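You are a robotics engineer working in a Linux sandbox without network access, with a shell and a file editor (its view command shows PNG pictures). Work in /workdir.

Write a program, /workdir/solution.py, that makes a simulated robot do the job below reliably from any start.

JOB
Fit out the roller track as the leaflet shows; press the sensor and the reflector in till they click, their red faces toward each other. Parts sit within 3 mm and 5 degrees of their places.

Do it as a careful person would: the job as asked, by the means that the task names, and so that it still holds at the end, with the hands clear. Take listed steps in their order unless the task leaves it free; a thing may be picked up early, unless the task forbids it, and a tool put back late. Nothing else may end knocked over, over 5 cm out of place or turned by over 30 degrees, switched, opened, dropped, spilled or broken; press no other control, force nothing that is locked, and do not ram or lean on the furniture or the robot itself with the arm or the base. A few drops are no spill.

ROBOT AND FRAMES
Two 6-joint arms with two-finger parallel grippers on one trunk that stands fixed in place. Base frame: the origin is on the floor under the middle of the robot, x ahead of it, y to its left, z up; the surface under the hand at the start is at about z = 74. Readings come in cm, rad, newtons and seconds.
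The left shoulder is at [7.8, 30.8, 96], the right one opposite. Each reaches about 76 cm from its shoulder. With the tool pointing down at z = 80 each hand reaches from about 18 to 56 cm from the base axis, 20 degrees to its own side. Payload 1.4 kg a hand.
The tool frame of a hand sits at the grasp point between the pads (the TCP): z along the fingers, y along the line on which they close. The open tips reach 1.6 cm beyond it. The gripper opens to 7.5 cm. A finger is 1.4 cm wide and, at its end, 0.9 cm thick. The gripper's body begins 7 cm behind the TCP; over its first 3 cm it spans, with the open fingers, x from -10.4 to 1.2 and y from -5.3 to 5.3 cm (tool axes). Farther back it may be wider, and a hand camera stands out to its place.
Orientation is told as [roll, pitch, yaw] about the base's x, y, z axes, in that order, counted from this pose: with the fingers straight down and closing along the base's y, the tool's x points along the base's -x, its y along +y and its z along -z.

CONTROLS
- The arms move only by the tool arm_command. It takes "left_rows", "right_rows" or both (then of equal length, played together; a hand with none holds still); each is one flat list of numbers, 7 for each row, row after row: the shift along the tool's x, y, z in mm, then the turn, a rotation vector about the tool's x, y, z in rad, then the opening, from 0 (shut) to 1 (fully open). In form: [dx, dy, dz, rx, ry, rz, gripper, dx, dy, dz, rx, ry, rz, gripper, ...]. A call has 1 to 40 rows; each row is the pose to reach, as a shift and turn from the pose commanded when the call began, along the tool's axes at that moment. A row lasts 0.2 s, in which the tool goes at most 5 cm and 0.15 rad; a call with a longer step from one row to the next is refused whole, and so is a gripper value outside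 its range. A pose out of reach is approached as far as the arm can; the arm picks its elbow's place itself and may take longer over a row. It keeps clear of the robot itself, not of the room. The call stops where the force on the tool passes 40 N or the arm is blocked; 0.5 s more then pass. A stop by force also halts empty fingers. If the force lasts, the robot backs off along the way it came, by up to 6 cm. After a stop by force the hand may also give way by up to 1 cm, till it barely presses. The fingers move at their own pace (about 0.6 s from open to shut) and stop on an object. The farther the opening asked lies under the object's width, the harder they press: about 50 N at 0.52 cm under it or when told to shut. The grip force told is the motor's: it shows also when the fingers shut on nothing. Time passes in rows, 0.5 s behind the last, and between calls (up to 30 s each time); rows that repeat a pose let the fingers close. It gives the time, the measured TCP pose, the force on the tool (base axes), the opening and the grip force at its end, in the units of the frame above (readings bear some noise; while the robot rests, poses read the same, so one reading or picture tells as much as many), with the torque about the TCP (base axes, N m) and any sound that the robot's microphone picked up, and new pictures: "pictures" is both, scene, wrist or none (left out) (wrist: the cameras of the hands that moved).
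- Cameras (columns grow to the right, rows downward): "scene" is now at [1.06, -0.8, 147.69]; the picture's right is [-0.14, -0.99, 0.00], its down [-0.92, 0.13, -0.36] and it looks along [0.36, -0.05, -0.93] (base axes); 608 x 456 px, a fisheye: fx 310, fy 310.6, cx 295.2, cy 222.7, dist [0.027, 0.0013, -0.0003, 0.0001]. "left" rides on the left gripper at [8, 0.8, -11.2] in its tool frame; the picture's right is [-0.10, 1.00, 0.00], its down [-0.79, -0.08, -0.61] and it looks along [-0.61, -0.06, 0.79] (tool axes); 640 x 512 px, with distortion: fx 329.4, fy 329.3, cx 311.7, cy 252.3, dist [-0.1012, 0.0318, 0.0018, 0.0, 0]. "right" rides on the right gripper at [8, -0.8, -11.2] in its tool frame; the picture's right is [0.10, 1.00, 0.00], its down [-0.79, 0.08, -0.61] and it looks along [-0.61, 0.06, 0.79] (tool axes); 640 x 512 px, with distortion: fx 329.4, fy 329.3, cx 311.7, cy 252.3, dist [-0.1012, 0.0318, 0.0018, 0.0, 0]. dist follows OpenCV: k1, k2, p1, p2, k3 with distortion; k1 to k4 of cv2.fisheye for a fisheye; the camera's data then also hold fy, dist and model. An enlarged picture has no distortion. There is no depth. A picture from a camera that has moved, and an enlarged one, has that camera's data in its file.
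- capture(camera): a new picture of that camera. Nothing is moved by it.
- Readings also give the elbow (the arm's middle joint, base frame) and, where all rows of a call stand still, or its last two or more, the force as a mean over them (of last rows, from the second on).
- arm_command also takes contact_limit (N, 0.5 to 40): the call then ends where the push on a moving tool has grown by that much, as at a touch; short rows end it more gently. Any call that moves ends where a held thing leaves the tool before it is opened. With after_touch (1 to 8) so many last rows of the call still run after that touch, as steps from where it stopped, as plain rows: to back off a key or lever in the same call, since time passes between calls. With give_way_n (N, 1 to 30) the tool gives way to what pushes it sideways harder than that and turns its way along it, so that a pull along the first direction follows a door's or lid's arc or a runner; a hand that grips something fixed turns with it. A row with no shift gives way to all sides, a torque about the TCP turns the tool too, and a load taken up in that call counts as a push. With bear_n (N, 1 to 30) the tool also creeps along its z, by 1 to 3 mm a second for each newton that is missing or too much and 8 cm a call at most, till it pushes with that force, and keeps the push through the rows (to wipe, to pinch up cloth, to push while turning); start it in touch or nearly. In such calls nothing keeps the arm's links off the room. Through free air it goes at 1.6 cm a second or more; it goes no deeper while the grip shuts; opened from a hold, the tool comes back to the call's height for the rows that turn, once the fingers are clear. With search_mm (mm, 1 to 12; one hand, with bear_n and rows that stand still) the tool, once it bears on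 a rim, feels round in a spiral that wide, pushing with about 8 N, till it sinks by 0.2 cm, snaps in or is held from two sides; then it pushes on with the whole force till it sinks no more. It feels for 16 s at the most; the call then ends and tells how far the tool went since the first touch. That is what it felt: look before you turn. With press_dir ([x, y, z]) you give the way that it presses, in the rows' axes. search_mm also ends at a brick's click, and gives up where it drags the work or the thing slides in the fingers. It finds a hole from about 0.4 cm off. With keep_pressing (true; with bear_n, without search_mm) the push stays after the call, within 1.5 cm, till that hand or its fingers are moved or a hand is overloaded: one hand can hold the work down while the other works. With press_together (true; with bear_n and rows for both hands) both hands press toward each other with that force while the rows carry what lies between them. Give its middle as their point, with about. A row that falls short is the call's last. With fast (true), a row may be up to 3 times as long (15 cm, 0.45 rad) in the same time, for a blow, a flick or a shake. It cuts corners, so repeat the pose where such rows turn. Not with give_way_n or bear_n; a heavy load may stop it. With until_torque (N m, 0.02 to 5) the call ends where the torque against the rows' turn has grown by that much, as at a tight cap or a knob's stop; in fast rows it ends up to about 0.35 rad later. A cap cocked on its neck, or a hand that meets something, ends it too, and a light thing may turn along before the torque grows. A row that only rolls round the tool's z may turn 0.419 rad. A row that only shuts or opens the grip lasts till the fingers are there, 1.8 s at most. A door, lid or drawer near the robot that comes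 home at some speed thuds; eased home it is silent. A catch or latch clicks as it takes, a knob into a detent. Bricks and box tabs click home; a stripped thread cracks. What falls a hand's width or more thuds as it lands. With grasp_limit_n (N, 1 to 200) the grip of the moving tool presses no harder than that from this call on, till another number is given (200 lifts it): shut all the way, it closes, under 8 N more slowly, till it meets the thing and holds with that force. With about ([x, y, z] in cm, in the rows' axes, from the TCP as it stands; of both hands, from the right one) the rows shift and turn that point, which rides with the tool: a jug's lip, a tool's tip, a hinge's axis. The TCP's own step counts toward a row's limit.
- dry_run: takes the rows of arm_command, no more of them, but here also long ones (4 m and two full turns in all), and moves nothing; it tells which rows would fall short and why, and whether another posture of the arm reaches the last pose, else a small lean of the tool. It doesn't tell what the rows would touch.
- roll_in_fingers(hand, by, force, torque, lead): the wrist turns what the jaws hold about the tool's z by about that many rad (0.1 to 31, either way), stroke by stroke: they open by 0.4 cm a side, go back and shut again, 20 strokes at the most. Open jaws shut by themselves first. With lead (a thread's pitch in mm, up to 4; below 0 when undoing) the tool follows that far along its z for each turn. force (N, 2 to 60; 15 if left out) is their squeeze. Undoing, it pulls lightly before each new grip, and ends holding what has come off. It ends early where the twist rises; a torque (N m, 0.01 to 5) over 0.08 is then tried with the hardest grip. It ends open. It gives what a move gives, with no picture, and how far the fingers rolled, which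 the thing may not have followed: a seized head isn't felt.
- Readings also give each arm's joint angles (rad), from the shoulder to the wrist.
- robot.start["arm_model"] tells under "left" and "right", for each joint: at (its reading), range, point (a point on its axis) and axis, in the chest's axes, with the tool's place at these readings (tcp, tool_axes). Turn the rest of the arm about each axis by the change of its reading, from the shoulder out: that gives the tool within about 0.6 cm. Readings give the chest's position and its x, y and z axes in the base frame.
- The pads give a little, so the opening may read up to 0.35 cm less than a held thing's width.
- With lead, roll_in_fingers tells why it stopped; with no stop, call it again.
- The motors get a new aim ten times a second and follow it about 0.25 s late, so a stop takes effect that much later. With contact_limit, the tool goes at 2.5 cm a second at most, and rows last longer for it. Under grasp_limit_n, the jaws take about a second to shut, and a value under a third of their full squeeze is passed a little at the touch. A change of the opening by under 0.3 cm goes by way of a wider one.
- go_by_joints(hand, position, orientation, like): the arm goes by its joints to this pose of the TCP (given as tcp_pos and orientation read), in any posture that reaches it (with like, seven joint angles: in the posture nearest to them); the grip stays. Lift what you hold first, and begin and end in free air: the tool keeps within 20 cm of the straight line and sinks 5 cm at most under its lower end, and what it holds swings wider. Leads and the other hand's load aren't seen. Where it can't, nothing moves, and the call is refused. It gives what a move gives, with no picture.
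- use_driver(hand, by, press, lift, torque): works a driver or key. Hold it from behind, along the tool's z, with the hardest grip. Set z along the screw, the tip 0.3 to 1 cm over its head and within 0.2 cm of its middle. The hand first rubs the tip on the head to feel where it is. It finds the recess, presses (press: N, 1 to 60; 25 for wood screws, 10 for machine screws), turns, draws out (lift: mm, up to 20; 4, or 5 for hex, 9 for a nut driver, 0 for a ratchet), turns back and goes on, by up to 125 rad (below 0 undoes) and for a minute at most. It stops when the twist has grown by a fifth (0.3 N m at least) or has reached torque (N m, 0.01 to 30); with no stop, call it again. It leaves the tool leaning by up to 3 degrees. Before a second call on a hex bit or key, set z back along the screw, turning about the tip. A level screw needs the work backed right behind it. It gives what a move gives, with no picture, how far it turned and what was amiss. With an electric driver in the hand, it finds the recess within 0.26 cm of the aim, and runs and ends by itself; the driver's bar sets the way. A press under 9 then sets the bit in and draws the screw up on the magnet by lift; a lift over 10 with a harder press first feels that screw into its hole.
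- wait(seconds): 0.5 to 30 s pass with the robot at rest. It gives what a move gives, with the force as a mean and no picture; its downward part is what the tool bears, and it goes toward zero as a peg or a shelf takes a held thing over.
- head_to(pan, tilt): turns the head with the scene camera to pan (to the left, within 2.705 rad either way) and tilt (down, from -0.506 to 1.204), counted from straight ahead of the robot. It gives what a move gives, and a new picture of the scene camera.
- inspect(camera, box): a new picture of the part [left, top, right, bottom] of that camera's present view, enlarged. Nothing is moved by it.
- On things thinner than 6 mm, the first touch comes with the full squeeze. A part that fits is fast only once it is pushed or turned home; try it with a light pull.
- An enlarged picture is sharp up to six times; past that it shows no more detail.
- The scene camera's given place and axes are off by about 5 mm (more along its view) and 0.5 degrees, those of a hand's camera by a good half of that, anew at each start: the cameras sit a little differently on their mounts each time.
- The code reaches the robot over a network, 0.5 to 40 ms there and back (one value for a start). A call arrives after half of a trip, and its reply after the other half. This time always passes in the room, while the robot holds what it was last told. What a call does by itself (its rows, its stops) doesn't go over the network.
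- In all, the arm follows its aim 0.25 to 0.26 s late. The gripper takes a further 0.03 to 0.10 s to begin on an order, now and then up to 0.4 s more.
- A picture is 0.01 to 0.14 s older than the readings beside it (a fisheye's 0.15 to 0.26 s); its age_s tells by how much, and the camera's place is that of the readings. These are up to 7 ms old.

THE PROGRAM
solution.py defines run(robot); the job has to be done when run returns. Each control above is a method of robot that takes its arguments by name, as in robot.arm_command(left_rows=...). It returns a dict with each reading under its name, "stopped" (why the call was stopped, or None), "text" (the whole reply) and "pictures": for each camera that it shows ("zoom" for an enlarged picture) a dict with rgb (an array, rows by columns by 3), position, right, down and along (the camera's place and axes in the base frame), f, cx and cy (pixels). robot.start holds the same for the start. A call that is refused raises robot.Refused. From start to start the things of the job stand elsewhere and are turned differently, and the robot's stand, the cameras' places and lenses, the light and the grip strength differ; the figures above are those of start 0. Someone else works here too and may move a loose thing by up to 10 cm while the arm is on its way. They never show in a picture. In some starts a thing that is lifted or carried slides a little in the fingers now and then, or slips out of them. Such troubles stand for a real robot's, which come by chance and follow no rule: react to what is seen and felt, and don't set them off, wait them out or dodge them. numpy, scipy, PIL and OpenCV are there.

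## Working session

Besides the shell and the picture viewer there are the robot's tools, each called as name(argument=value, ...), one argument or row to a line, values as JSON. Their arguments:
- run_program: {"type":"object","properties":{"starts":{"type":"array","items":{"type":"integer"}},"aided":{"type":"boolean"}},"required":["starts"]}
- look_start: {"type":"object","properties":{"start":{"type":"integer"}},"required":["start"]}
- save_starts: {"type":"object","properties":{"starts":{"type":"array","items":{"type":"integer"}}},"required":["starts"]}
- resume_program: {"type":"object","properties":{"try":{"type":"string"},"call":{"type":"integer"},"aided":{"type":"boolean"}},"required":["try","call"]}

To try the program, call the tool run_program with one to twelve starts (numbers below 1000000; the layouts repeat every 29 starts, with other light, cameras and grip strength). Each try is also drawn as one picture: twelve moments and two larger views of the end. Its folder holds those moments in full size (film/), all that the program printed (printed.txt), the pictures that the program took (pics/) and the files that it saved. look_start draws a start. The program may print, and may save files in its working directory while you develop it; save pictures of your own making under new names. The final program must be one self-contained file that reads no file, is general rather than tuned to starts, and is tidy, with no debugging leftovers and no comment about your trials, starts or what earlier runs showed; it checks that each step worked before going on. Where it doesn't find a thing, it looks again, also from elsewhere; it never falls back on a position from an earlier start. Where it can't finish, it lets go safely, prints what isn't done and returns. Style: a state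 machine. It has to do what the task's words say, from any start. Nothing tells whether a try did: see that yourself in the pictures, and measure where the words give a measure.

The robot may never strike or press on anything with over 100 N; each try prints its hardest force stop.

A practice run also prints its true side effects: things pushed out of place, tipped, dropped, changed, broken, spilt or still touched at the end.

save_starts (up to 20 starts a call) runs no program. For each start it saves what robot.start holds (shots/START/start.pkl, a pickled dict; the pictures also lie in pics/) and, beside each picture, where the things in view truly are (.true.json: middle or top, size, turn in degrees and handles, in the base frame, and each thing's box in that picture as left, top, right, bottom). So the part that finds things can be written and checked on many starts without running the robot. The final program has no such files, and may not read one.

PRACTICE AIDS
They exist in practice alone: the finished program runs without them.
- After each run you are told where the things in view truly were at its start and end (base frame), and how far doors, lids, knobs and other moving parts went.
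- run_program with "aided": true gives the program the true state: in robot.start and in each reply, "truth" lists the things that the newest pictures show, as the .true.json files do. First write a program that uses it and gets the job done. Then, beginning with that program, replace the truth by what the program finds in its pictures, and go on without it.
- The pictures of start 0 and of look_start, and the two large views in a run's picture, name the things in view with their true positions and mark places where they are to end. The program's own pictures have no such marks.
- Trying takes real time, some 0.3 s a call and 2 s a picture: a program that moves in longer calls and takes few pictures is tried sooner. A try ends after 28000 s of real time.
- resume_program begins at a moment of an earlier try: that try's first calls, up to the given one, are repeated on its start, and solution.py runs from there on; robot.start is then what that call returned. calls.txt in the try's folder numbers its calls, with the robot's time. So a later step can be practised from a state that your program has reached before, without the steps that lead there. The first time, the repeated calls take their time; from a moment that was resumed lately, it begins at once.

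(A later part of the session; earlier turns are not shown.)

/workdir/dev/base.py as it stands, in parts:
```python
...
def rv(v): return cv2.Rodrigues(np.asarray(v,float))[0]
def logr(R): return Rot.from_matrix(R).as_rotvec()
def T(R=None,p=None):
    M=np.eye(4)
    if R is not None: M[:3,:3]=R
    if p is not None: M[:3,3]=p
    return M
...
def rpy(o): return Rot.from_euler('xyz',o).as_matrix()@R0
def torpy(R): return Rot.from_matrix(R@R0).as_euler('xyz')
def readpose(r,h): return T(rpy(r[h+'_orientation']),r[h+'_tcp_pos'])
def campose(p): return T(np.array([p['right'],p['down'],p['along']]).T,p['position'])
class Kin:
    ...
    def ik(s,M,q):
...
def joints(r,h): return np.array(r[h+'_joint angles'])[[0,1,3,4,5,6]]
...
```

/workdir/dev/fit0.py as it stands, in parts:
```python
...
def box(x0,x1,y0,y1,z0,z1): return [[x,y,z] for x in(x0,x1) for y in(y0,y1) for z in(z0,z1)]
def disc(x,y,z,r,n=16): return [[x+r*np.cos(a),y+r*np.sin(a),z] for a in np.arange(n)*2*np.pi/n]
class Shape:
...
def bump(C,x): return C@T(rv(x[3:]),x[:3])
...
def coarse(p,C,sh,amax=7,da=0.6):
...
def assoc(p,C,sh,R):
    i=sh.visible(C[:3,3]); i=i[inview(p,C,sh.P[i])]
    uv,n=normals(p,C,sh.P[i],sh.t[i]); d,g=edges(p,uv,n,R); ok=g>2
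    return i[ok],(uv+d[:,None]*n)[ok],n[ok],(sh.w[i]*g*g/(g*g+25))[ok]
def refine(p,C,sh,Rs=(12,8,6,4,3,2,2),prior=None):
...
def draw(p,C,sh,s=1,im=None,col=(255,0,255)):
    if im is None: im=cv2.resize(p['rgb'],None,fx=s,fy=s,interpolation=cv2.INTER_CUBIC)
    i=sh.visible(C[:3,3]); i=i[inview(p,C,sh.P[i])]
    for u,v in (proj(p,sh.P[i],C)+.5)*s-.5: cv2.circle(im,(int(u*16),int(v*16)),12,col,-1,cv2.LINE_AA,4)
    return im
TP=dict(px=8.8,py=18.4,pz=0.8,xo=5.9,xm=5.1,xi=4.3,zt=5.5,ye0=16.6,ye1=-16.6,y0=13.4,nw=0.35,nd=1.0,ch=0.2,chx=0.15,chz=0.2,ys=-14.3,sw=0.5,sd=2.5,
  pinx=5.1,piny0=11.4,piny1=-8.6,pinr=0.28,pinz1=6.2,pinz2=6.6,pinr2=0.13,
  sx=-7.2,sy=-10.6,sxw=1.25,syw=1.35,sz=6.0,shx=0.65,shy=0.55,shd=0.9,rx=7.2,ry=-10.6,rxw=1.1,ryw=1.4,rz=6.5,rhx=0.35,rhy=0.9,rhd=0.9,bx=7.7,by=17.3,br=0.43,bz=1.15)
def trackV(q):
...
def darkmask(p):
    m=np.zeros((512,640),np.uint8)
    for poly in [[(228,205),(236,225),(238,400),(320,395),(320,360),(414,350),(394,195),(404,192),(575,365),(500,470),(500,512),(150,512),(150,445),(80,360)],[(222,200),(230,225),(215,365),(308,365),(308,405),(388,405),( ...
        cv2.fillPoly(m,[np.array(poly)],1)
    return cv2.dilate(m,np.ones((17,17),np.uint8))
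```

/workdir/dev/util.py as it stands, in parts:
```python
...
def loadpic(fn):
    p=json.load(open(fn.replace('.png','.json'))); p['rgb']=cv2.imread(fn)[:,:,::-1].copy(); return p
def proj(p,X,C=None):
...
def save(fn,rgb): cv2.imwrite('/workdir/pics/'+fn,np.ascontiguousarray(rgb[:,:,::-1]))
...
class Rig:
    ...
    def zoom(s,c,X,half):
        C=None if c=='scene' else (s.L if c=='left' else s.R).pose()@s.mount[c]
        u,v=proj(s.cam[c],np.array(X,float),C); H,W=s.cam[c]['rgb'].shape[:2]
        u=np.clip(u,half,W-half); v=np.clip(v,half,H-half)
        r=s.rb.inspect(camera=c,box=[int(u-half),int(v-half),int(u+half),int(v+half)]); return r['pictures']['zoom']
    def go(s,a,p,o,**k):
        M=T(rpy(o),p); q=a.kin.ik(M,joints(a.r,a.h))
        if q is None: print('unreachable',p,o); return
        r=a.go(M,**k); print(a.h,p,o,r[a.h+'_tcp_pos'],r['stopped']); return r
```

View /workdir/pics/a.png

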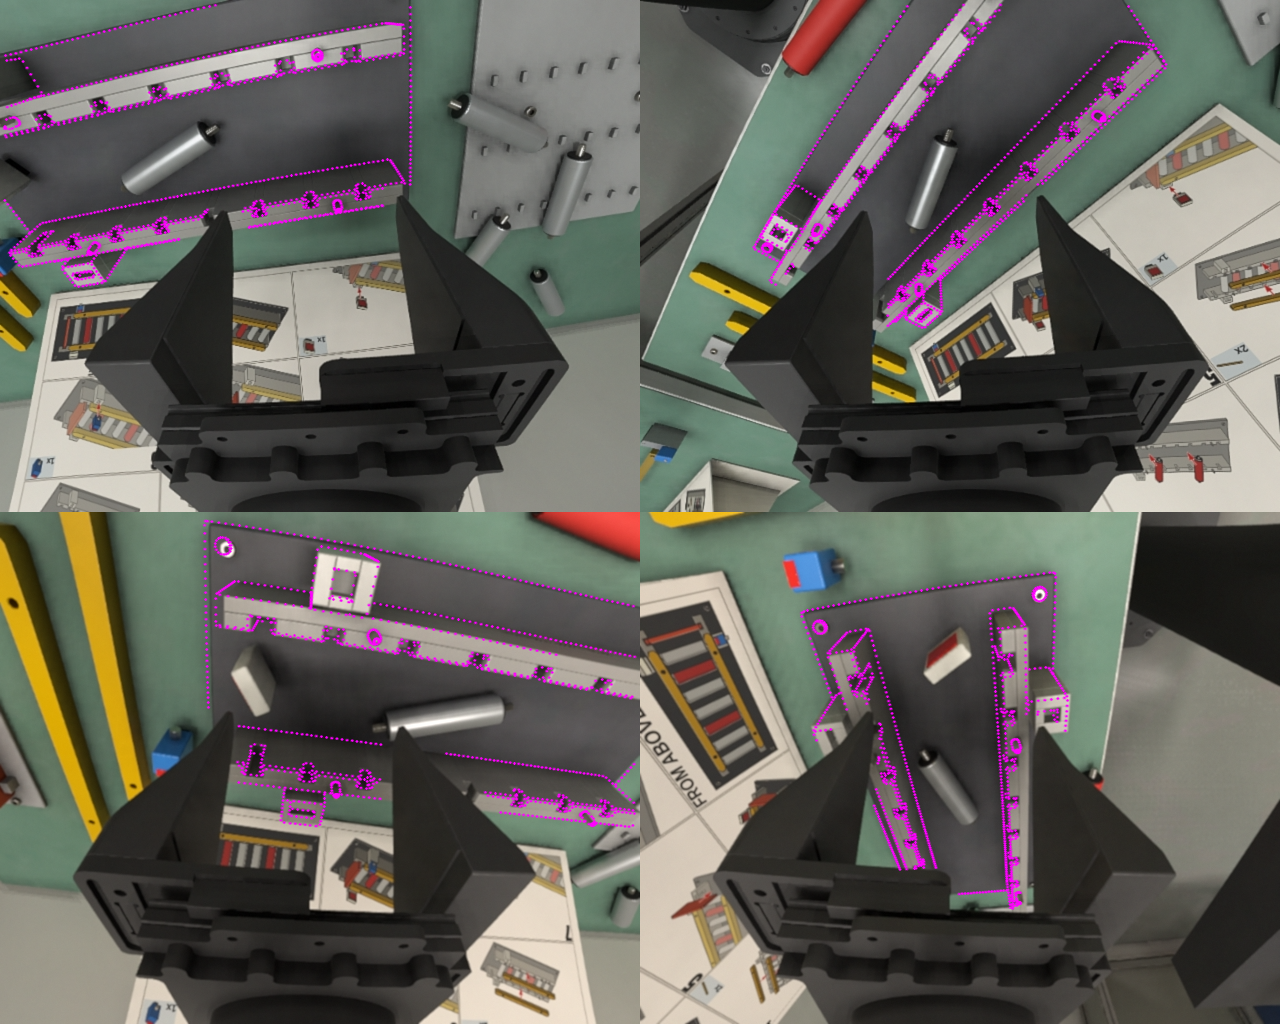

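```bash
cd /workdir; cat > dev/ba.py <<'EOF'
from fit0 import *
def bundle(Vf,q,groups,Rs,free=None,ds=0.3,sig=0.3,edgefn=None):
    """groups: list of [C, [pics]]"""
    q=dict(q); q0=dict(q); names=free or list(q)
    for R in Rs:
        sh=Shape(Vf(q),ds); V0=np.vstack(Vf(q)); dV=[(np.vstack(Vf({**q,k:q[k]+1e-3}))-V0)/1e-3 for k in names]
        dP=np.array([d[sh.ia]*(1-sh.tt[:,None])+d[sh.ib]*sh.tt[:,None] for d in dV])
        obs=[]
        for gi,(C,ps) in enumerate(groups):
            for p in ps:
                if 'occ' in p: p['occ'](p,C)
                dist=np.linalg.norm(C[:3,3]); Rp=int(np.clip(round(R*p['f']/p.get('dist0',dist)),2,14))
                i,e,n,w=assoc(p,C,sh,Rp)
                if len(i): obs.append((gi,p,i,e,n,w,Rp))
        x=np.zeros(len(names)); N=len(names)+6*len(groups)
        for it in range(4):
            H=np.zeros((N,N)); b=np.zeros(N); rs=[]
            P=sh.P+np.tensordot(x,dP,1)
            for gi,p,i,e,n,w,Rp in obs:
                C=groups[gi][0]; f=lambda y,d=0:((proj(p,P[i]+d,bump(C,y))-e)*n).sum(1); z=np.zeros(6)
                r=f(z); Jc=np.array([(f(y*1e-4)-r)/1e-4 for y in np.eye(6)]).T; Jp=np.array([(f(z,d*1e-4)-r)/1e-4 for d in np.eye(3)]).T
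                J=np.c_[np.einsum('nk,mnk->nm',Jp,dP[:,i]),Jc]; W=w/(1+(r/(Rp*0.25))**2)/max(1,Rp/3)**2
                ix=np.r_[np.arange(len(names)),len(names)+6*gi+np.arange(6)]
                H[np.ix_(ix,ix)]+=J.T@(W[:,None]*J); b[ix]+=J.T@(W*r); rs.append(np.median(np.abs(r)))
            m=len(names); H[np.arange(m),np.arange(m)]+=1/sig**2; b[:m]+=(x+np.array([q[k]-q0[k] for k in names]))/sig**2
            H[np.arange(m,N),np.arange(m,N)]+=np.tile([1,1,1,400,400,400],len(groups))
            d=-np.linalg.solve(H,b); x+=d[:m]
            for gi,g in enumerate(groups): g[0]=bump(g[0],d[m+6*gi:m+6*gi+6])
        for k,v in zip(names,x): q[k]+=v
        print(R,np.round(np.median(rs),3))
    sd=np.sqrt(np.diag(np.linalg.inv(H)))
    print(' '.join(f'{k}={q[k]:.3f}({s:.3f})' for k,s in zip(names,sd)))
    return q
def zoommask(z,p):
    uv=np.stack(np.meshgrid(np.arange(0,z['rgb'].shape[1],4.),np.arange(0,z['rgb'].shape[0],4.)),-1)
    d=np.dstack([(uv[...,0]-z['cx'])/z['f'],(uv[...,1]-z['cy'])/z['f'],np.ones(uv.shape[:2])])
    Q=proj(p,d,np.eye(4)).astype(np.float32)
    z['mask']=cv2.resize(cv2.remap(p['mask'],Q[...,0],Q[...,1],cv2.INTER_NEAREST),z['rgb'].shape[1::-1],interpolation=cv2.INTER_NEAREST)
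EOF
cat > /tmp/a.py <<'EOF'
import sys; sys.path.insert(0,'/workdir/dev')
from ba import *
out=pickle.load(open('dev/poses0.pkl','rb')); W=T(None,[45,8.95,74]); groups=[]
for fn,C in out.items():
    p=loadpic(fn); p['hand']='left' if 'left' in fn else 'right'; p['mask']=darkmask(p); p['dist0']=C[2,3]; ps=[p]
    for z in sorted(glob.glob(fn.rsplit('/',1)[0]+'/*zoom.png')):
        z=loadpic(z)
        if np.linalg.norm(np.array(z['position'])-p['position'])<0.2: zoommask(z,p); z['dist0']=C[2,3]; ps.append(z)
    groups.append([C,ps])
ps=[loadpic(f'runs/004_start1/pics/{k:03d}_zoom.png') for k in [4,6,7,8,12,13,14]]
groups.append([inv(W)@campose(ps[0]),ps])
groups[-1][0]=refine(ps[3],refine(ps[2],groups[-1][0],Shape(trackV(TP)))[0],Shape(trackV(TP)))[0]
free=[k for k in TP if k not in('y0','pz')]
q=bundle(trackV,TP,groups,[0.3,0.25,0.2,0.2,0.15,0.15,0.1,0.1,0.08,0.06,0.06],free)
pickle.dump((q,groups),open('/tmp/ba.pkl','wb'))
sh=Shape(trackV(q),0.15)
sel=[(g[0],p) for g in groups for p in g[1] if 'dist' not in p]
ims=[draw(p,C,sh)[:512,:608] for C,p in [sel[k] for k in (0,1,5,6,9,10)]]
save('a.png',np.vstack([np.hstack(ims[:3]),np.hstack(ims[3:])]))
EOF
time python3 /tmp/a.py
```

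```text
0.3 0.573
0.25 0.456
0.2 0.468
0.2 0.438
0.15 0.387
0.15 0.394
0.1 0.375
0.1 0.38
0.08 0.372
0.06 0.358
0.06 0.367
px=8.780(0.003) py=18.281(0.005) xo=5.994(0.002) xm=5.256(0.003) xi=4.416(0.002) zt=5.510(0.005) ye0=16.348(0.005) ye1=-16.301(0.006) nw=0.304(0.003) nd=1.343(0.006) ch=0.069(0.004) chx=-0.019(0.002) chz=0.330(0.051) ys=-14.310(0.005) sw=0.457(0.003) sd=2.756(0.010) pinx=5.200(0.004) piny0=11.343(0.004) piny1=-8.691(0.005) pinr=0.243(0.002) pinz1=6.564(0.013) pinz2=6.600(0.300) pinr2=0.130(0.300) sx=-7.310(0.004) sy=-10.698(0.004) sxw=1.188(0.002) syw=1.394(0.002) sz=6.204(0.010) shx=0.653(0.005) shy=0.593(0.005) shd=1.158(0.027) rx=7.404(0.006) ry=-10.701(0.004) rxw=1.107(0.004) ryw=1.386(0.003) rz=6.223(0.008) rhx=0.278(0.005) rhy=0.952(0.008) rhd=0.813(0.016) bx=7.689(0.008) by=17.222(0.007) br=0.294(0.004) bz=1.052(0.012)
real	0m34.726s
user	0m36.731s
sys	0m5.998s
```

View /workdir/pics/a.png

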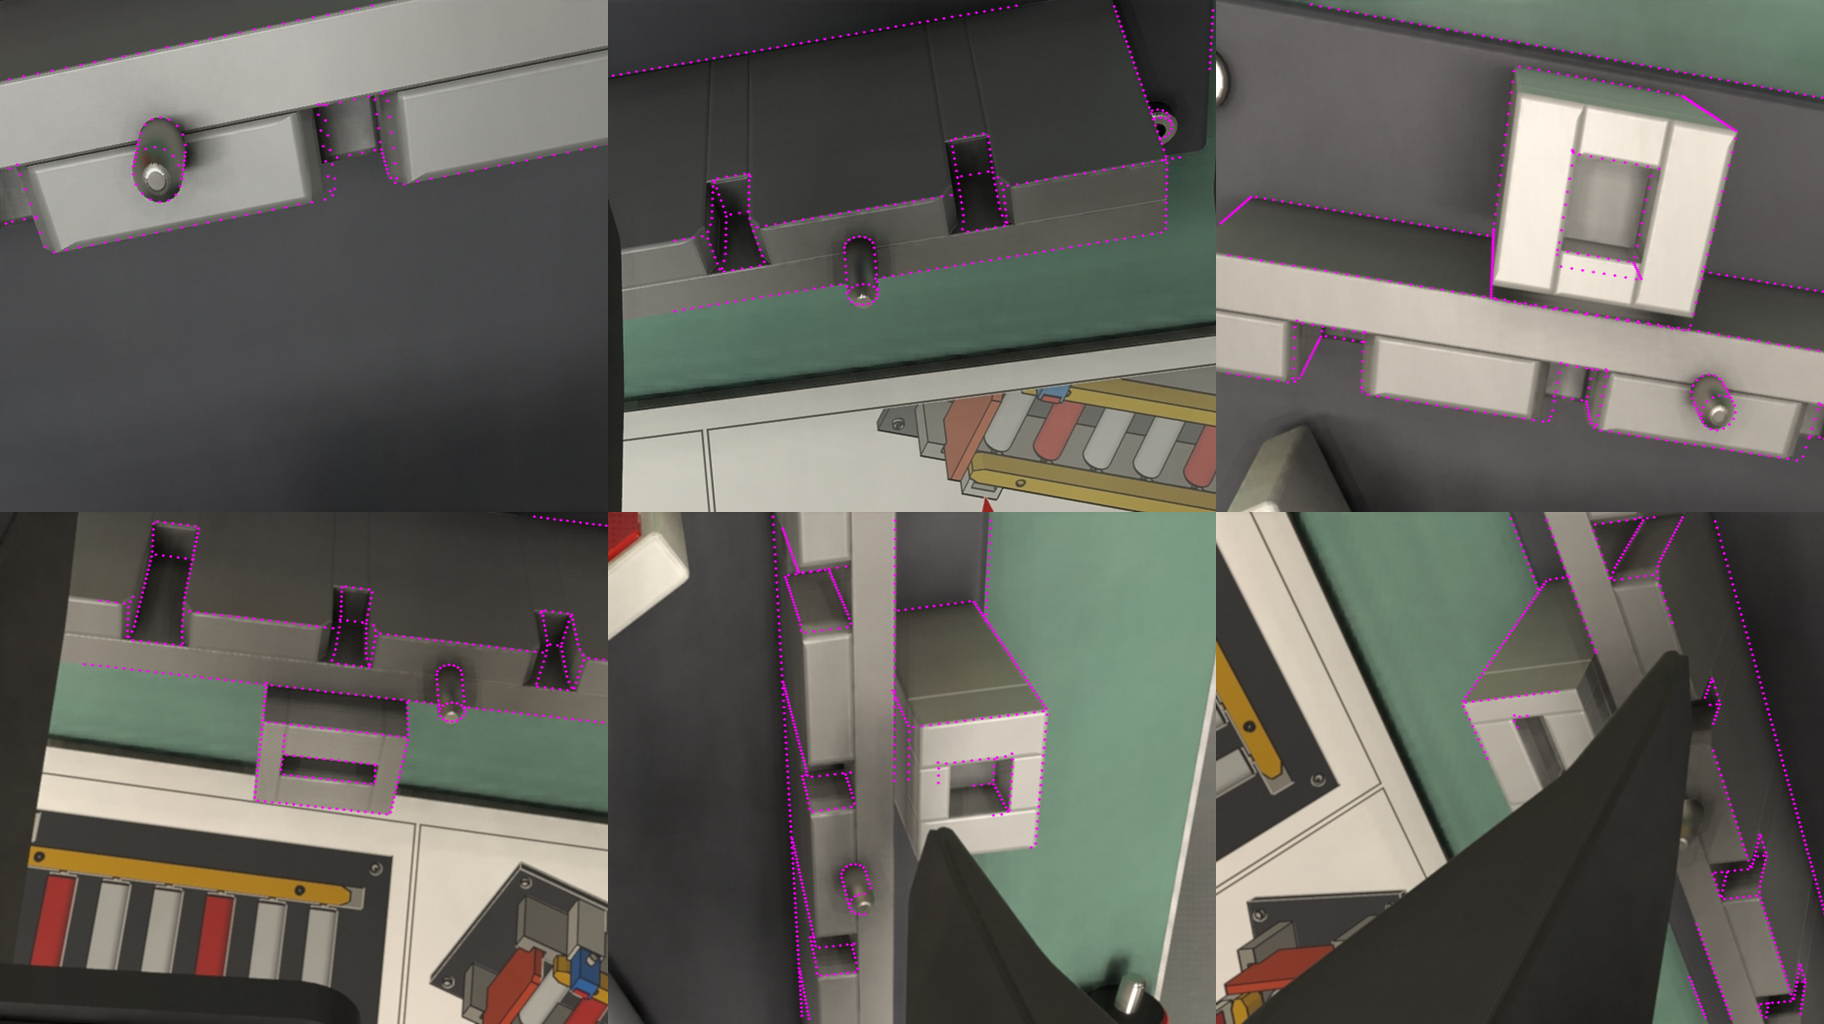

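```bash
cd /workdir; cat > /tmp/a.py <<'EOF'
import sys; sys.path.insert(0,'/workdir/dev')
from ba import *
q,groups=pickle.load(open('/tmp/ba.pkl','rb'))
q.update(py=18.3,xo=6.0,xm=5.2,xi=4.4,zt=5.5,ye0=16.3,ye1=-16.3,y0=13.3,nw=0.33,ch=0.2,chx=0.1,chz=0.3,pinz1=6.4,pinz2=6.7,pinr2=0.1,shx=0.6,shy=0.55,sw=0.48,br=0.42,bz=1.1,shd=1.1,rhd=1.1)
free=[k for k in TP if k not in('pz',)]
q=bundle(trackV,q,groups,[0.15,0.12,0.1,0.08,0.06,0.06,0.05,0.04],free)
pickle.dump((q,groups),open('/tmp/ba2.pkl','wb'))
sh=Shape(trackV(q),0.15)
sel=[(g[0],p) for g in groups for p in g[1] if 'dist' not in p]
ims=[]
for k,(x,y) in [(0,(100,60)),(1,(80,110)),(5,(290,50)),(6,(40,110)),(9,(250,150)),(3,(90,130))]:
    C,p=sel[k]; ims.append(draw(p,C,sh,2)[2*y:2*y+500,2*x:2*x+640])
save('a.png',np.vstack([np.hstack(ims[:3]),np.hstack(ims[3:])]))
EOF
time python3 /tmp/a.py
```

```text
0.15 0.413
0.12 0.358
0.1 0.368
0.08 0.378
0.06 0.345
0.06 0.341
0.05 0.343
0.04 0.343
px=8.760(0.003) py=18.244(0.004) xo=5.983(0.002) xm=5.245(0.002) xi=4.402(0.002) zt=5.491(0.004) ye0=16.310(0.004) ye1=-16.272(0.004) y0=13.317(0.003) nw=0.361(0.001) nd=1.330(0.005) ch=0.173(0.002) chx=-0.013(0.002) chz=0.222(0.006) ys=-14.282(0.004) sw=0.454(0.002) sd=2.740(0.011) pinx=5.189(0.003) piny0=11.317(0.004) piny1=-8.682(0.005) pinr=0.242(0.002) pinz1=6.527(0.013) pinz2=6.634(0.012) pinr2=0.101(0.005) sx=-7.295(0.003) sy=-10.689(0.004) sxw=1.187(0.003) syw=1.391(0.003) sz=6.191(0.009) shx=0.650(0.005) shy=0.591(0.005) shd=1.141(0.029) rx=7.392(0.006) ry=-10.686(0.004) rxw=1.105(0.004) ryw=1.387(0.003) rz=6.194(0.008) rhx=0.277(0.005) rhy=0.955(0.008) rhd=1.028(0.115) bx=7.600(0.005) by=17.087(0.005) br=0.419(0.003) bz=1.173(0.008)
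real	0m22.107s
user	0m26.107s
sys	0m2.472s
```

View /workdir/pics/a.png

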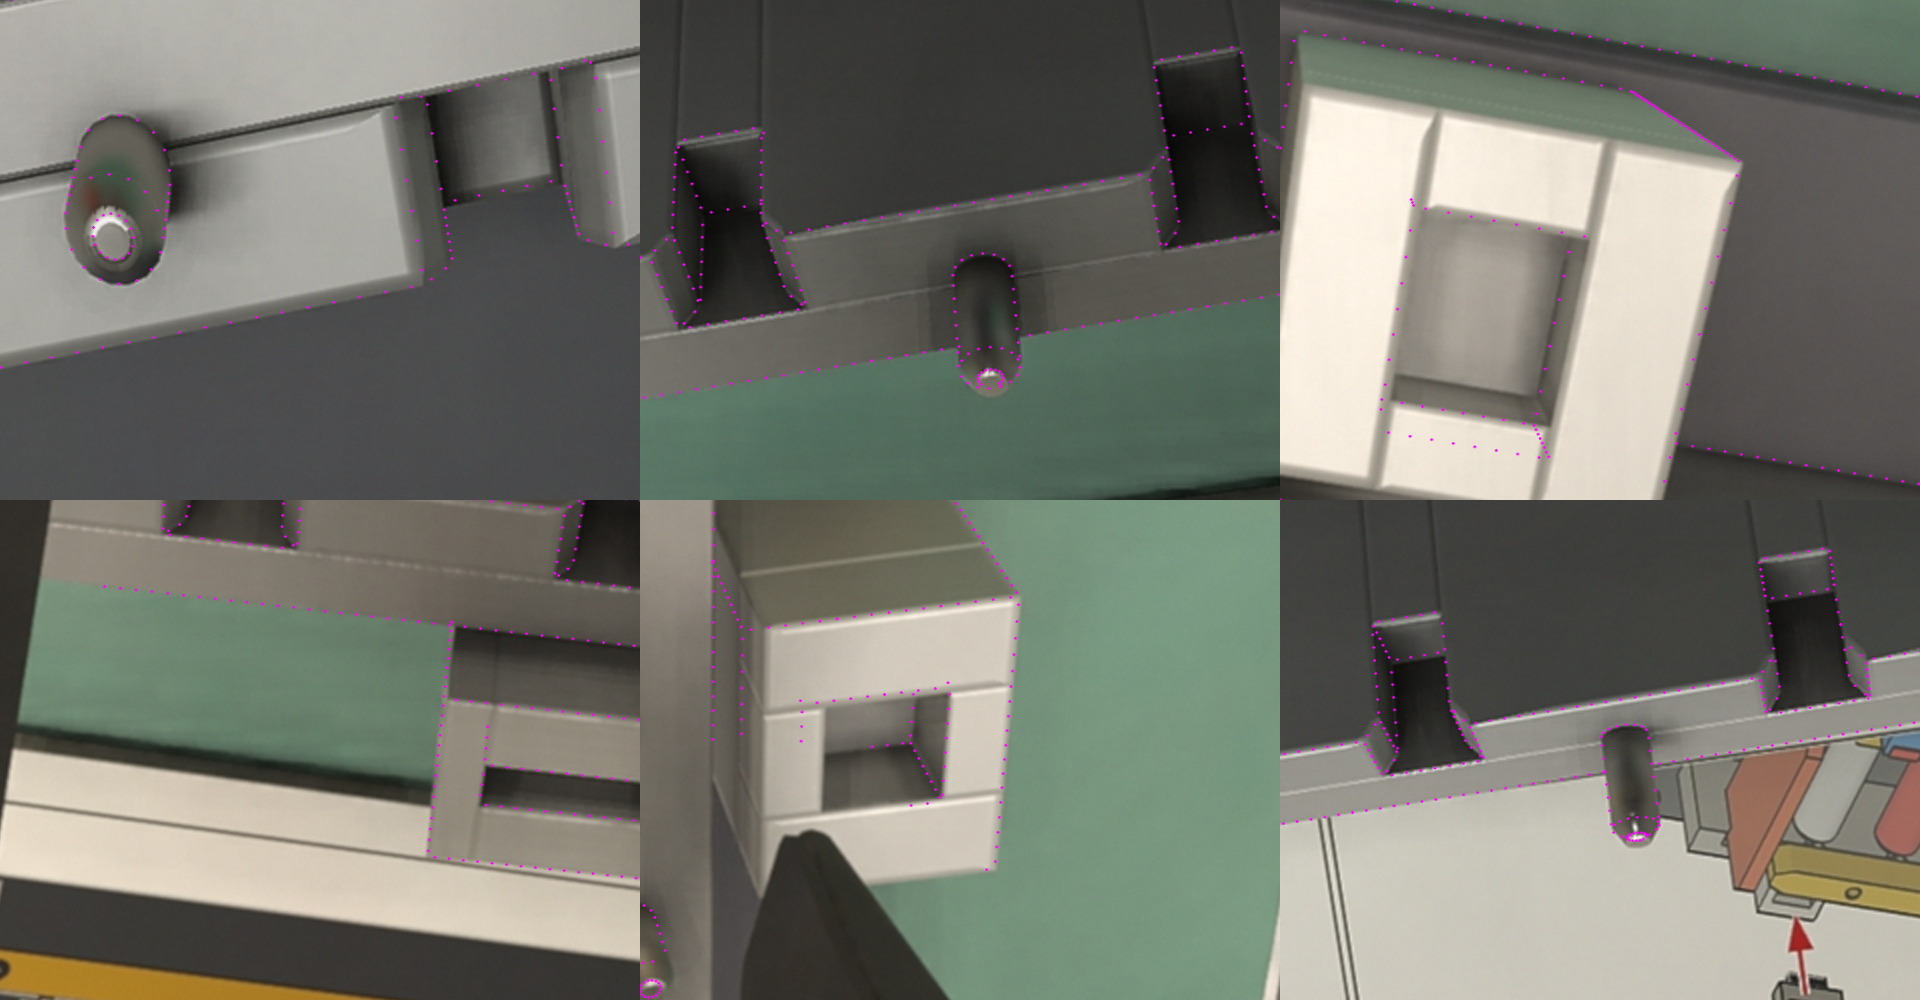

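```bash
cd /workdir
cat > solution.py <<'EOF'
import sys; sys.path.insert(0,'/workdir/dev')
from util import *
def run(robot):
    g=Rig(robot); L,R=g.L,g.R; rng=np.random.default_rng(0)
    tr=[t for t in robot.start['truth'] if t['name']=='end stop'][0]['centre']; c=np.array([tr[0]-9.7,tr[1]+38.75])
    for a,s in[(L,1),(R,-1)]:
        home=a.cmd.copy(); n=0
        g.go(a,[c[0]-4,c[1]+s*12,96],[0,0,0])
        while n<22:
            p=[c[0]+rng.uniform(-6,4),c[1]+s*rng.uniform(-10,20),rng.uniform(85,95)]; o=[rng.uniform(-.3,.3),rng.uniform(-.4,.2),rng.uniform(-1.2,1.2)]
            q=a.kin.ik(T(rpy(o),p),joints(a.r,a.h))
            if q is None or q[2]<0.7 or np.minimum(q-a.kin.rng[:,0],a.kin.rng[:,1]-q).min()<0.1: continue
            a.go(T(rpy(o),p),pictures='wrist',hold=2); n+=1
        g.go(a,[c[0]-6,c[1]+s*15,96],[0,0,0])
        a.go(home)
    g.go(L,[38,20,97],[0,0,0])
    Rr=np.array([[0,0,1],[1,0,0],[0,1,0.]]).T
    Rr=rv([0,0,-0.5])@rv([-0.3,0,0])@Rr
    g.go(R,[33,-15,100],[0.5,0,0])
    r=g.rb.go_by_joints(hand='right',position=[33,5,97],orientation=[float(x) for x in torpy(Rr)]); R.r=r; R.cmd=T(Rr,[33,5,97]); print(r['right_tcp_pos'])
    for o,w in[([0,0,-0.5],1),([0,0,-0.5],0),([0,0,1.07],0),([0,0,1.07],0.4),([0,0,1.07],1)]:
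        g.go(L,[40,19,97],o,g=w,hold=4); g.rb.capture(camera='right'); g.rb.capture(camera='left'); g.zoom('right',[40,19,101],110)
    g.rb.save()
EOF
```

```text
(no output)
```

run_program(
  starts=[3],
  aided=true,
)

```text
start 3: the program crashed; ended at 131 s after 53 calls; force stops 0; side effects: none; picture: runs/007_start3/film.png
truly, at the start (base frame, cm): steel roller middle [34.9, 2.8, 75.9], turned 15.0 degrees; steel roller middle [31.1, 43.1, 75.6], turned -176.0 degrees; brake roller middle [28.9, 19.3, 75.1], turned -72.0 degrees; steel roller middle [30.5, 34.4, 75.7], turned -90.0 degrees; steel roller middle [42.1, 41.6, 75.7], turned -172.0 degrees; brake roller middle [48.5, 15.9, 75.1], turned 174.0 degrees; side guide middle [41.6, -26.5, 74.9], turned 0.0 degrees; side guide middle [45.9, -32.1, 74.9], turned -172.0 degrees; end stop middle [44.7, -39.8, 77.6], turned -90.0 degrees; light sensor middle [52.5, -45.5, 76.1], turned -74.0 degrees; reflector middle [28.3, -45.2, 76.4], turned -80.0 degrees; blanking block middle [18.5, -65.0, 75.7], turned -90.0 degrees; solenoid valve middle [28.5, -69.0, 76.3], turned -90.0 degrees; solenoid valve middle [8.5, -65.0, 76.3], turned -90.0 degrees; solenoid valve middle [18.5, -73.0, 76.3], turned -90.0 degrees; leaflet middle [59.2, -1.8, 87.3], turned -91.0 degrees
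truly, at the end (base frame, cm): steel roller middle [34.9, 2.8, 75.9], turned 15.0 degrees; steel roller middle [31.1, 43.1, 75.6], turned -176.0 degrees; brake roller middle [28.9, 19.3, 75.1], turned -72.0 degrees; steel roller middle [30.5, 34.4, 75.7], turned -90.0 degrees; steel roller middle [42.1, 41.6, 75.7], turned -172.0 degrees; brake roller middle [48.5, 15.9, 75.1], turned 174.0 degrees; steel roller middle [58.7, 37.2, 75.1], turned 172.0 degrees; side guide middle [41.6, -26.5, 74.9], turned 0.0 degrees; side guide middle [45.9, -32.1, 74.9], turned -172.0 degrees; end stop middle [44.7, -39.8, 77.6], turned -90.0 degrees; light sensor middle [52.5, -45.5, 76.1], turned -74.0 degrees; reflector middle [28.3, -45.2, 76.4], turned -80.0 degrees; leaflet middle [59.2, -1.8, 87.3], turned -91.0 degrees; pallet box middle [30.5, 55.6, 75.8], turned -90.0 degrees
left [np.float64(31.0), np.float64(10.950000000000003), 96] [0, 0, 0] [31.05, 11.0, 96.11] None
left [np.float64(29.0), np.float64(13.950000000000003), 96] [0, 0, 0] [28.81, 13.92, 95.54] None
right [np.float64(31.0), np.float64(-13.049999999999997), 96] [0, 0, 0] [30.7, -12.9, 96.09] None
right [np.float64(29.0), np.float64(-16.049999999999997), 96] [0, 0, 0] [27.79, -19.57, 95.14] None
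left [38, 20, 97] [0, 0, 0] [38.03, 19.81, 97.03] None
right [33, -15, 100] [0.5, 0, 0] [31.72, -19.18, 99.07] None
Traceback (most recent call last):
  File "solution.py", line 20, in run
    r=g.rb.go_by_joints(hand='right',position=[33,5,97],orientation=[float(x) for x in torpy(Rr)]); R.r=r; R.cmd=T(Rr,[33,5,97]); print(r['right_tcp_pos'])
  File "/workdir/dev/base.py", line 49, in g
    r=f(**k); s.log.append((n,k,r)); return r
Refused: it found no way there; nothing moved
```

```bash
cd /workdir; cat >> dev/fit0.py <<'EOF'
def trackV2():
    V=[box(-8.77,8.77,-18.26,18.26,0,.8)]
    cuts=[(13.3-4*k,.36,1.33) for k in range(7)]+[(-14.3,.455,2.75)]
    for s in(-1,1):
        V.append(box(s*5.24,s*5.99,-16.3,16.3,.8,5.5))
        hi=[16.3]+[y-w for y,w,d in cuts]; lo=[y+w for y,w,d in cuts]+[-16.3]
        for k,(a,b) in enumerate(zip(lo,hi)):
            V.append(box(s*4.41,s*5.24,a,b,.8,5.28)+box(s*4.41,s*5.24,a+.18*(k<8),b-.18*(k>0),5.4,5.5))
        for y,w,d in cuts: V.append(box(s*4.41,s*5.24,y-w,y+w,.8,5.5-d))
        for y in(11.3,-8.7): V.append(disc(s*5.2,y,5.5,.245)+disc(s*5.2,y,6.48,.245)+disc(s*5.2,y,6.68,.1))
        for y in(-17.1,17.1): V.append(disc(s*7.6,y,.8,.42)+disc(s*7.6,y,1.17,.42))
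    for a,b,x,hx,hy in[(-8.49,-6.11,-7.4,.55,.56),(6.29,8.5,7.4,.28,.955)]:
        y=-10.7;z=6.2;w=1.39
        V+=[box(a,b,y-w,y-hy,.8,z),box(a,b,y+hy,y+w,.8,z),box(a,x-hx,y-hy,y+hy,.8,z),box(x+hx,b,y-hy,y+hy,.8,z),box(x-hx,x+hx,y-hy,y+hy,.8,z-1.1)]
    return V
EOF
cat > /tmp/a.py <<'EOF'
import sys; sys.path.insert(0,'/workdir/dev')
from fit0 import *
sh=Shape(trackV2()); st=pickle.load(open('shots/3/start.pkl','rb'))
W=T(None,[35,-1.1,74]); out=[]
for h in ['left','right']:
  kin=Kin(st,h); mount=inv(readpose(st,h))@campose(st['pictures'][h]); D=None
  for fn in sorted(glob.glob(f'runs/007_start3/pics/0*_{h}.png'))[1:]:
    p=loadpic(fn); p['hand']=h; p['mask']=darkmask(p)
    C0=inv(W)@campose(p); C=coarse(p,C0,sh,7,0.8) if D is None else coarse(p,C0@D,sh,3,0.6); C,e,n=refine(p,C,sh,(14,10,8,6,4,3,3,2,2,2))
    q=kin.ik(campose(p)@inv(mount),kin.at)
    if D is None: D=inv(C0)@C
    E=inv(C0@inv(mount))@C@inv(mount)
    print(fn[-13:],q,E[:3,3],np.degrees(logr(E[:3,:3])),round(e,2),n); out.append((h,q,W@C,e,n))
pickle.dump(out,open('dev/cal3.pkl','wb'))
EOF
time python3 /tmp/a.py
```

```text
/002_left.png [0.719 0.448 1.837 0.549 1.522 1.726] [-1.26   0.136 -0.818] [-4.776 -9.01   3.352] 0.63 369
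/003_left.png [ 0.767  0.447  1.626  1.047  1.842 -0.44 ] [-0.888 -1.333  0.112] [-3.828 -6.145  2.748] 0.73 442
/005_left.png [0.682 0.44  1.83  0.683 1.462 1.039] [-1.431  0.19  -0.527] [ -3.224 -12.506   2.755] 0.63 279
/006_left.png [0.801 0.759 1.227 1.114 1.72  0.356] [-1.365  0.132 -0.451] [-4.088 -8.656  0.179] 0.4 147
/008_left.png [0.433 0.286 1.647 1.154 1.489 0.002] [-1.167 -0.742 -1.215] [-4.85  -9.121  2.006] 0.38 276
/009_left.png [0.852 0.826 1.013 1.413 1.901 1.198] [-0.999  0.678  0.255] [-8.844 -5.73   3.158] 0.76 282
/010_left.png [ 0.617  0.409  1.584  1.331  1.486 -0.442] [-1.225 -1.242 -0.073] [-5.047 -8.272  1.978] 0.44 308
/012_left.png [ 1.015  0.639  1.313  0.919  1.731 -0.064] [-0.793  0.098 -0.468] [-0.521 -3.059  1.771] 0.71 297
/013_left.png [0.908 0.766 1.213 1.143 1.8   1.317] [-1.318  1.153 -0.395] [-6.804 -3.474  1.417] 0.67 456
/015_left.png [ 0.304 -0.069  2.299  0.682  1.543  1.328] [-0.51  -0.096 -0.775] [-6.783 -4.619  4.757] 0.88 206
/016_left.png [0.295 0.113 2.026 0.955 1.591 1.478] [-0.904  0.183 -0.033] [-5.5   -3.668  0.045] 0.76 187
/017_left.png [0.626 0.635 1.186 1.291 1.647 1.317] [-1.286  0.464 -0.601] [-6.474 -3.743 -0.624] 0.67 426
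/019_left.png [0.686 0.436 1.535 1.329 1.954 1.311] [-1.838  0.791  0.834] [-4.116  1.86   2.636] 0.24 394
/020_left.png [0.183 0.642 1.553 1.205 1.464 1.24 ] [-0.691 -0.405  0.27 ] [-3.027 -2.353  0.416] 0.55 192
/021_left.png [ 0.574  0.066  1.922  1.035  1.754 -0.058] [-0.976  0.75  -1.873] [-5.142 -9.769 -0.275] 0.55 359
/023_left.png [0.348 0.334 1.827 0.974 1.71  1.371] [-0.304  0.082  0.048] [-4.303 -5.742  2.844] 0.7 180
/024_left.png [ 0.632  0.443  1.593  1.274  1.344 -0.533] [-1.094 -1.144  0.099] [-7.722 -9.375  3.328] 0.46 320
/026_left.png [0.829 0.395 1.476 1.046 1.653 0.203] [-0.75  -0.321 -0.429] [-1.15  -7.329  1.948] 0.54 251
/027_left.png [0.735 0.817 1.137 1.054 1.527 0.859] [-1.836 -0.249 -0.995] [ -3.476 -10.626   1.73 ] 0.25 137
/028_left.png [0.538 0.658 1.379 1.13  1.471 0.843] [-1.311  0.06  -0.963] [-1.059 -9.967  0.404] 0.2 239
/030_left.png [0.45  0.402 1.852 1.033 1.773 1.261] [-1.393  0.297  0.157] [-4.701  1.49   1.98 ] 0.44 313
/031_left.png [0.911 0.549 1.588 1.051 1.812 1.413] [-1.391  1.001 -0.207] [-5.177 -2.683  0.595] 0.66 456
036_right.png [ 0.401  0.019  2.005  0.858  1.569 -0.453] [-0.394 -0.226  0.319] [0.132 1.133 1.59 ] 0.26 942
038_right.png [0.582 0.274 1.923 0.605 1.694 1.286] [-1.001 -0.027  0.559] [ 2.137 -0.212  1.532] 0.27 558
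039_right.png [0.67  0.648 1.434 0.96  1.54  1.471] [-1.193  0.013  0.393] [ 1.79  -1.019  1.792] 0.35 755
041_right.png [0.387 0.031 2.081 0.754 1.618 0.312] [-0.622 -0.165  0.386] [1.034 0.833 1.47 ] 0.24 874
042_right.png [0.866 0.441 1.422 0.891 1.632 0.269] [-0.297 -0.6    0.55 ] [1.542 1.264 1.419] 0.25 652
043_right.png [0.435 0.63  1.416 1.283 1.636 1.235] [-0.874  0.288  0.077] [ 1.32  -0.594  1.618] 0.21 668
045_right.png [0.686 0.355 1.571 1.178 1.833 0.18 ] [-0.548 -0.516  0.405] [1.091 0.927 1.559] 0.23 866
046_right.png [0.807 0.231 2.092 0.554 1.809 1.067] [-1.027 -0.392  0.61 ] [ 2.02  -0.029  1.295] 0.32 990
048_right.png [0.423 0.31  1.676 1.036 1.398 1.403] [-0.766  0.177  0.269] [ 1.653 -0.605  1.684] 0.18 863
049_right.png [0.871 0.445 1.454 1.175 1.654 1.748] [-1.092  0.087  0.517] [ 1.589 -1.375  1.469] 0.19 1038
050_right.png [0.704 0.562 1.344 1.144 1.581 0.093] [-0.467 -0.46   0.293] [1.254 1.214 1.58 ] 0.24 848
052_right.png [ 0.606  0.327  1.918  0.903  1.336 -0.501] [-0.252 -0.504  0.112] [0.412 1.305 1.856] 0.25 834
053_right.png [0.248 0.18  1.9   1.172 1.549 0.07 ] [-0.8   -0.061  0.078] [0.631 0.507 1.602] 0.21 920
054_right.png [0.136 0.127 2.25  0.527 1.49  0.621] [-0.671  0.186  0.429] [0.972 0.671 1.697] 0.28 435
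056_right.png [0.155 0.425 1.711 1.108 1.451 1.214] [-0.786  0.367  0.065] [ 1.101 -0.064  1.923] 0.19 480
057_right.png [0.235 0.394 1.629 1.27  1.54  0.975] [-0.911  0.227  0.104] [0.931 0.056 1.905] 0.22 575
058_right.png [ 0.376  0.506  1.73   1.073  1.516 -0.691] [-0.41  -0.535 -0.009] [-0.015  0.962  2.034] 0.31 590
060_right.png [ 0.484  0.515  1.343  1.204  1.262 -0.05 ] [-0.554 -0.501  0.081] [0.924 1.179 2.23 ] 0.24 924
061_right.png [ 0.504  0.392  1.548  1.     1.407 -0.05 ] [-0.423 -0.517  0.258] [0.805 1.122 2.033] 0.25 980
062_right.png [ 0.483  0.496  1.723  0.992  1.3   -0.226] [-0.611 -0.412  0.04 ] [0.747 1.001 1.956] 0.26 786
063_right.png [ 0.469  0.565  1.627  0.935  1.405 -0.235] [-0.537 -0.384  0.123] [0.485 1.251 1.848] 0.37 909
065_right.png [0.413 0.077 1.887 1.029 1.81  0.738] [-0.7   -0.047  0.399] [1.021 0.356 1.199] 0.2 452
real	0m29.473s
user	0m29.266s
sys	0m0.384s
```

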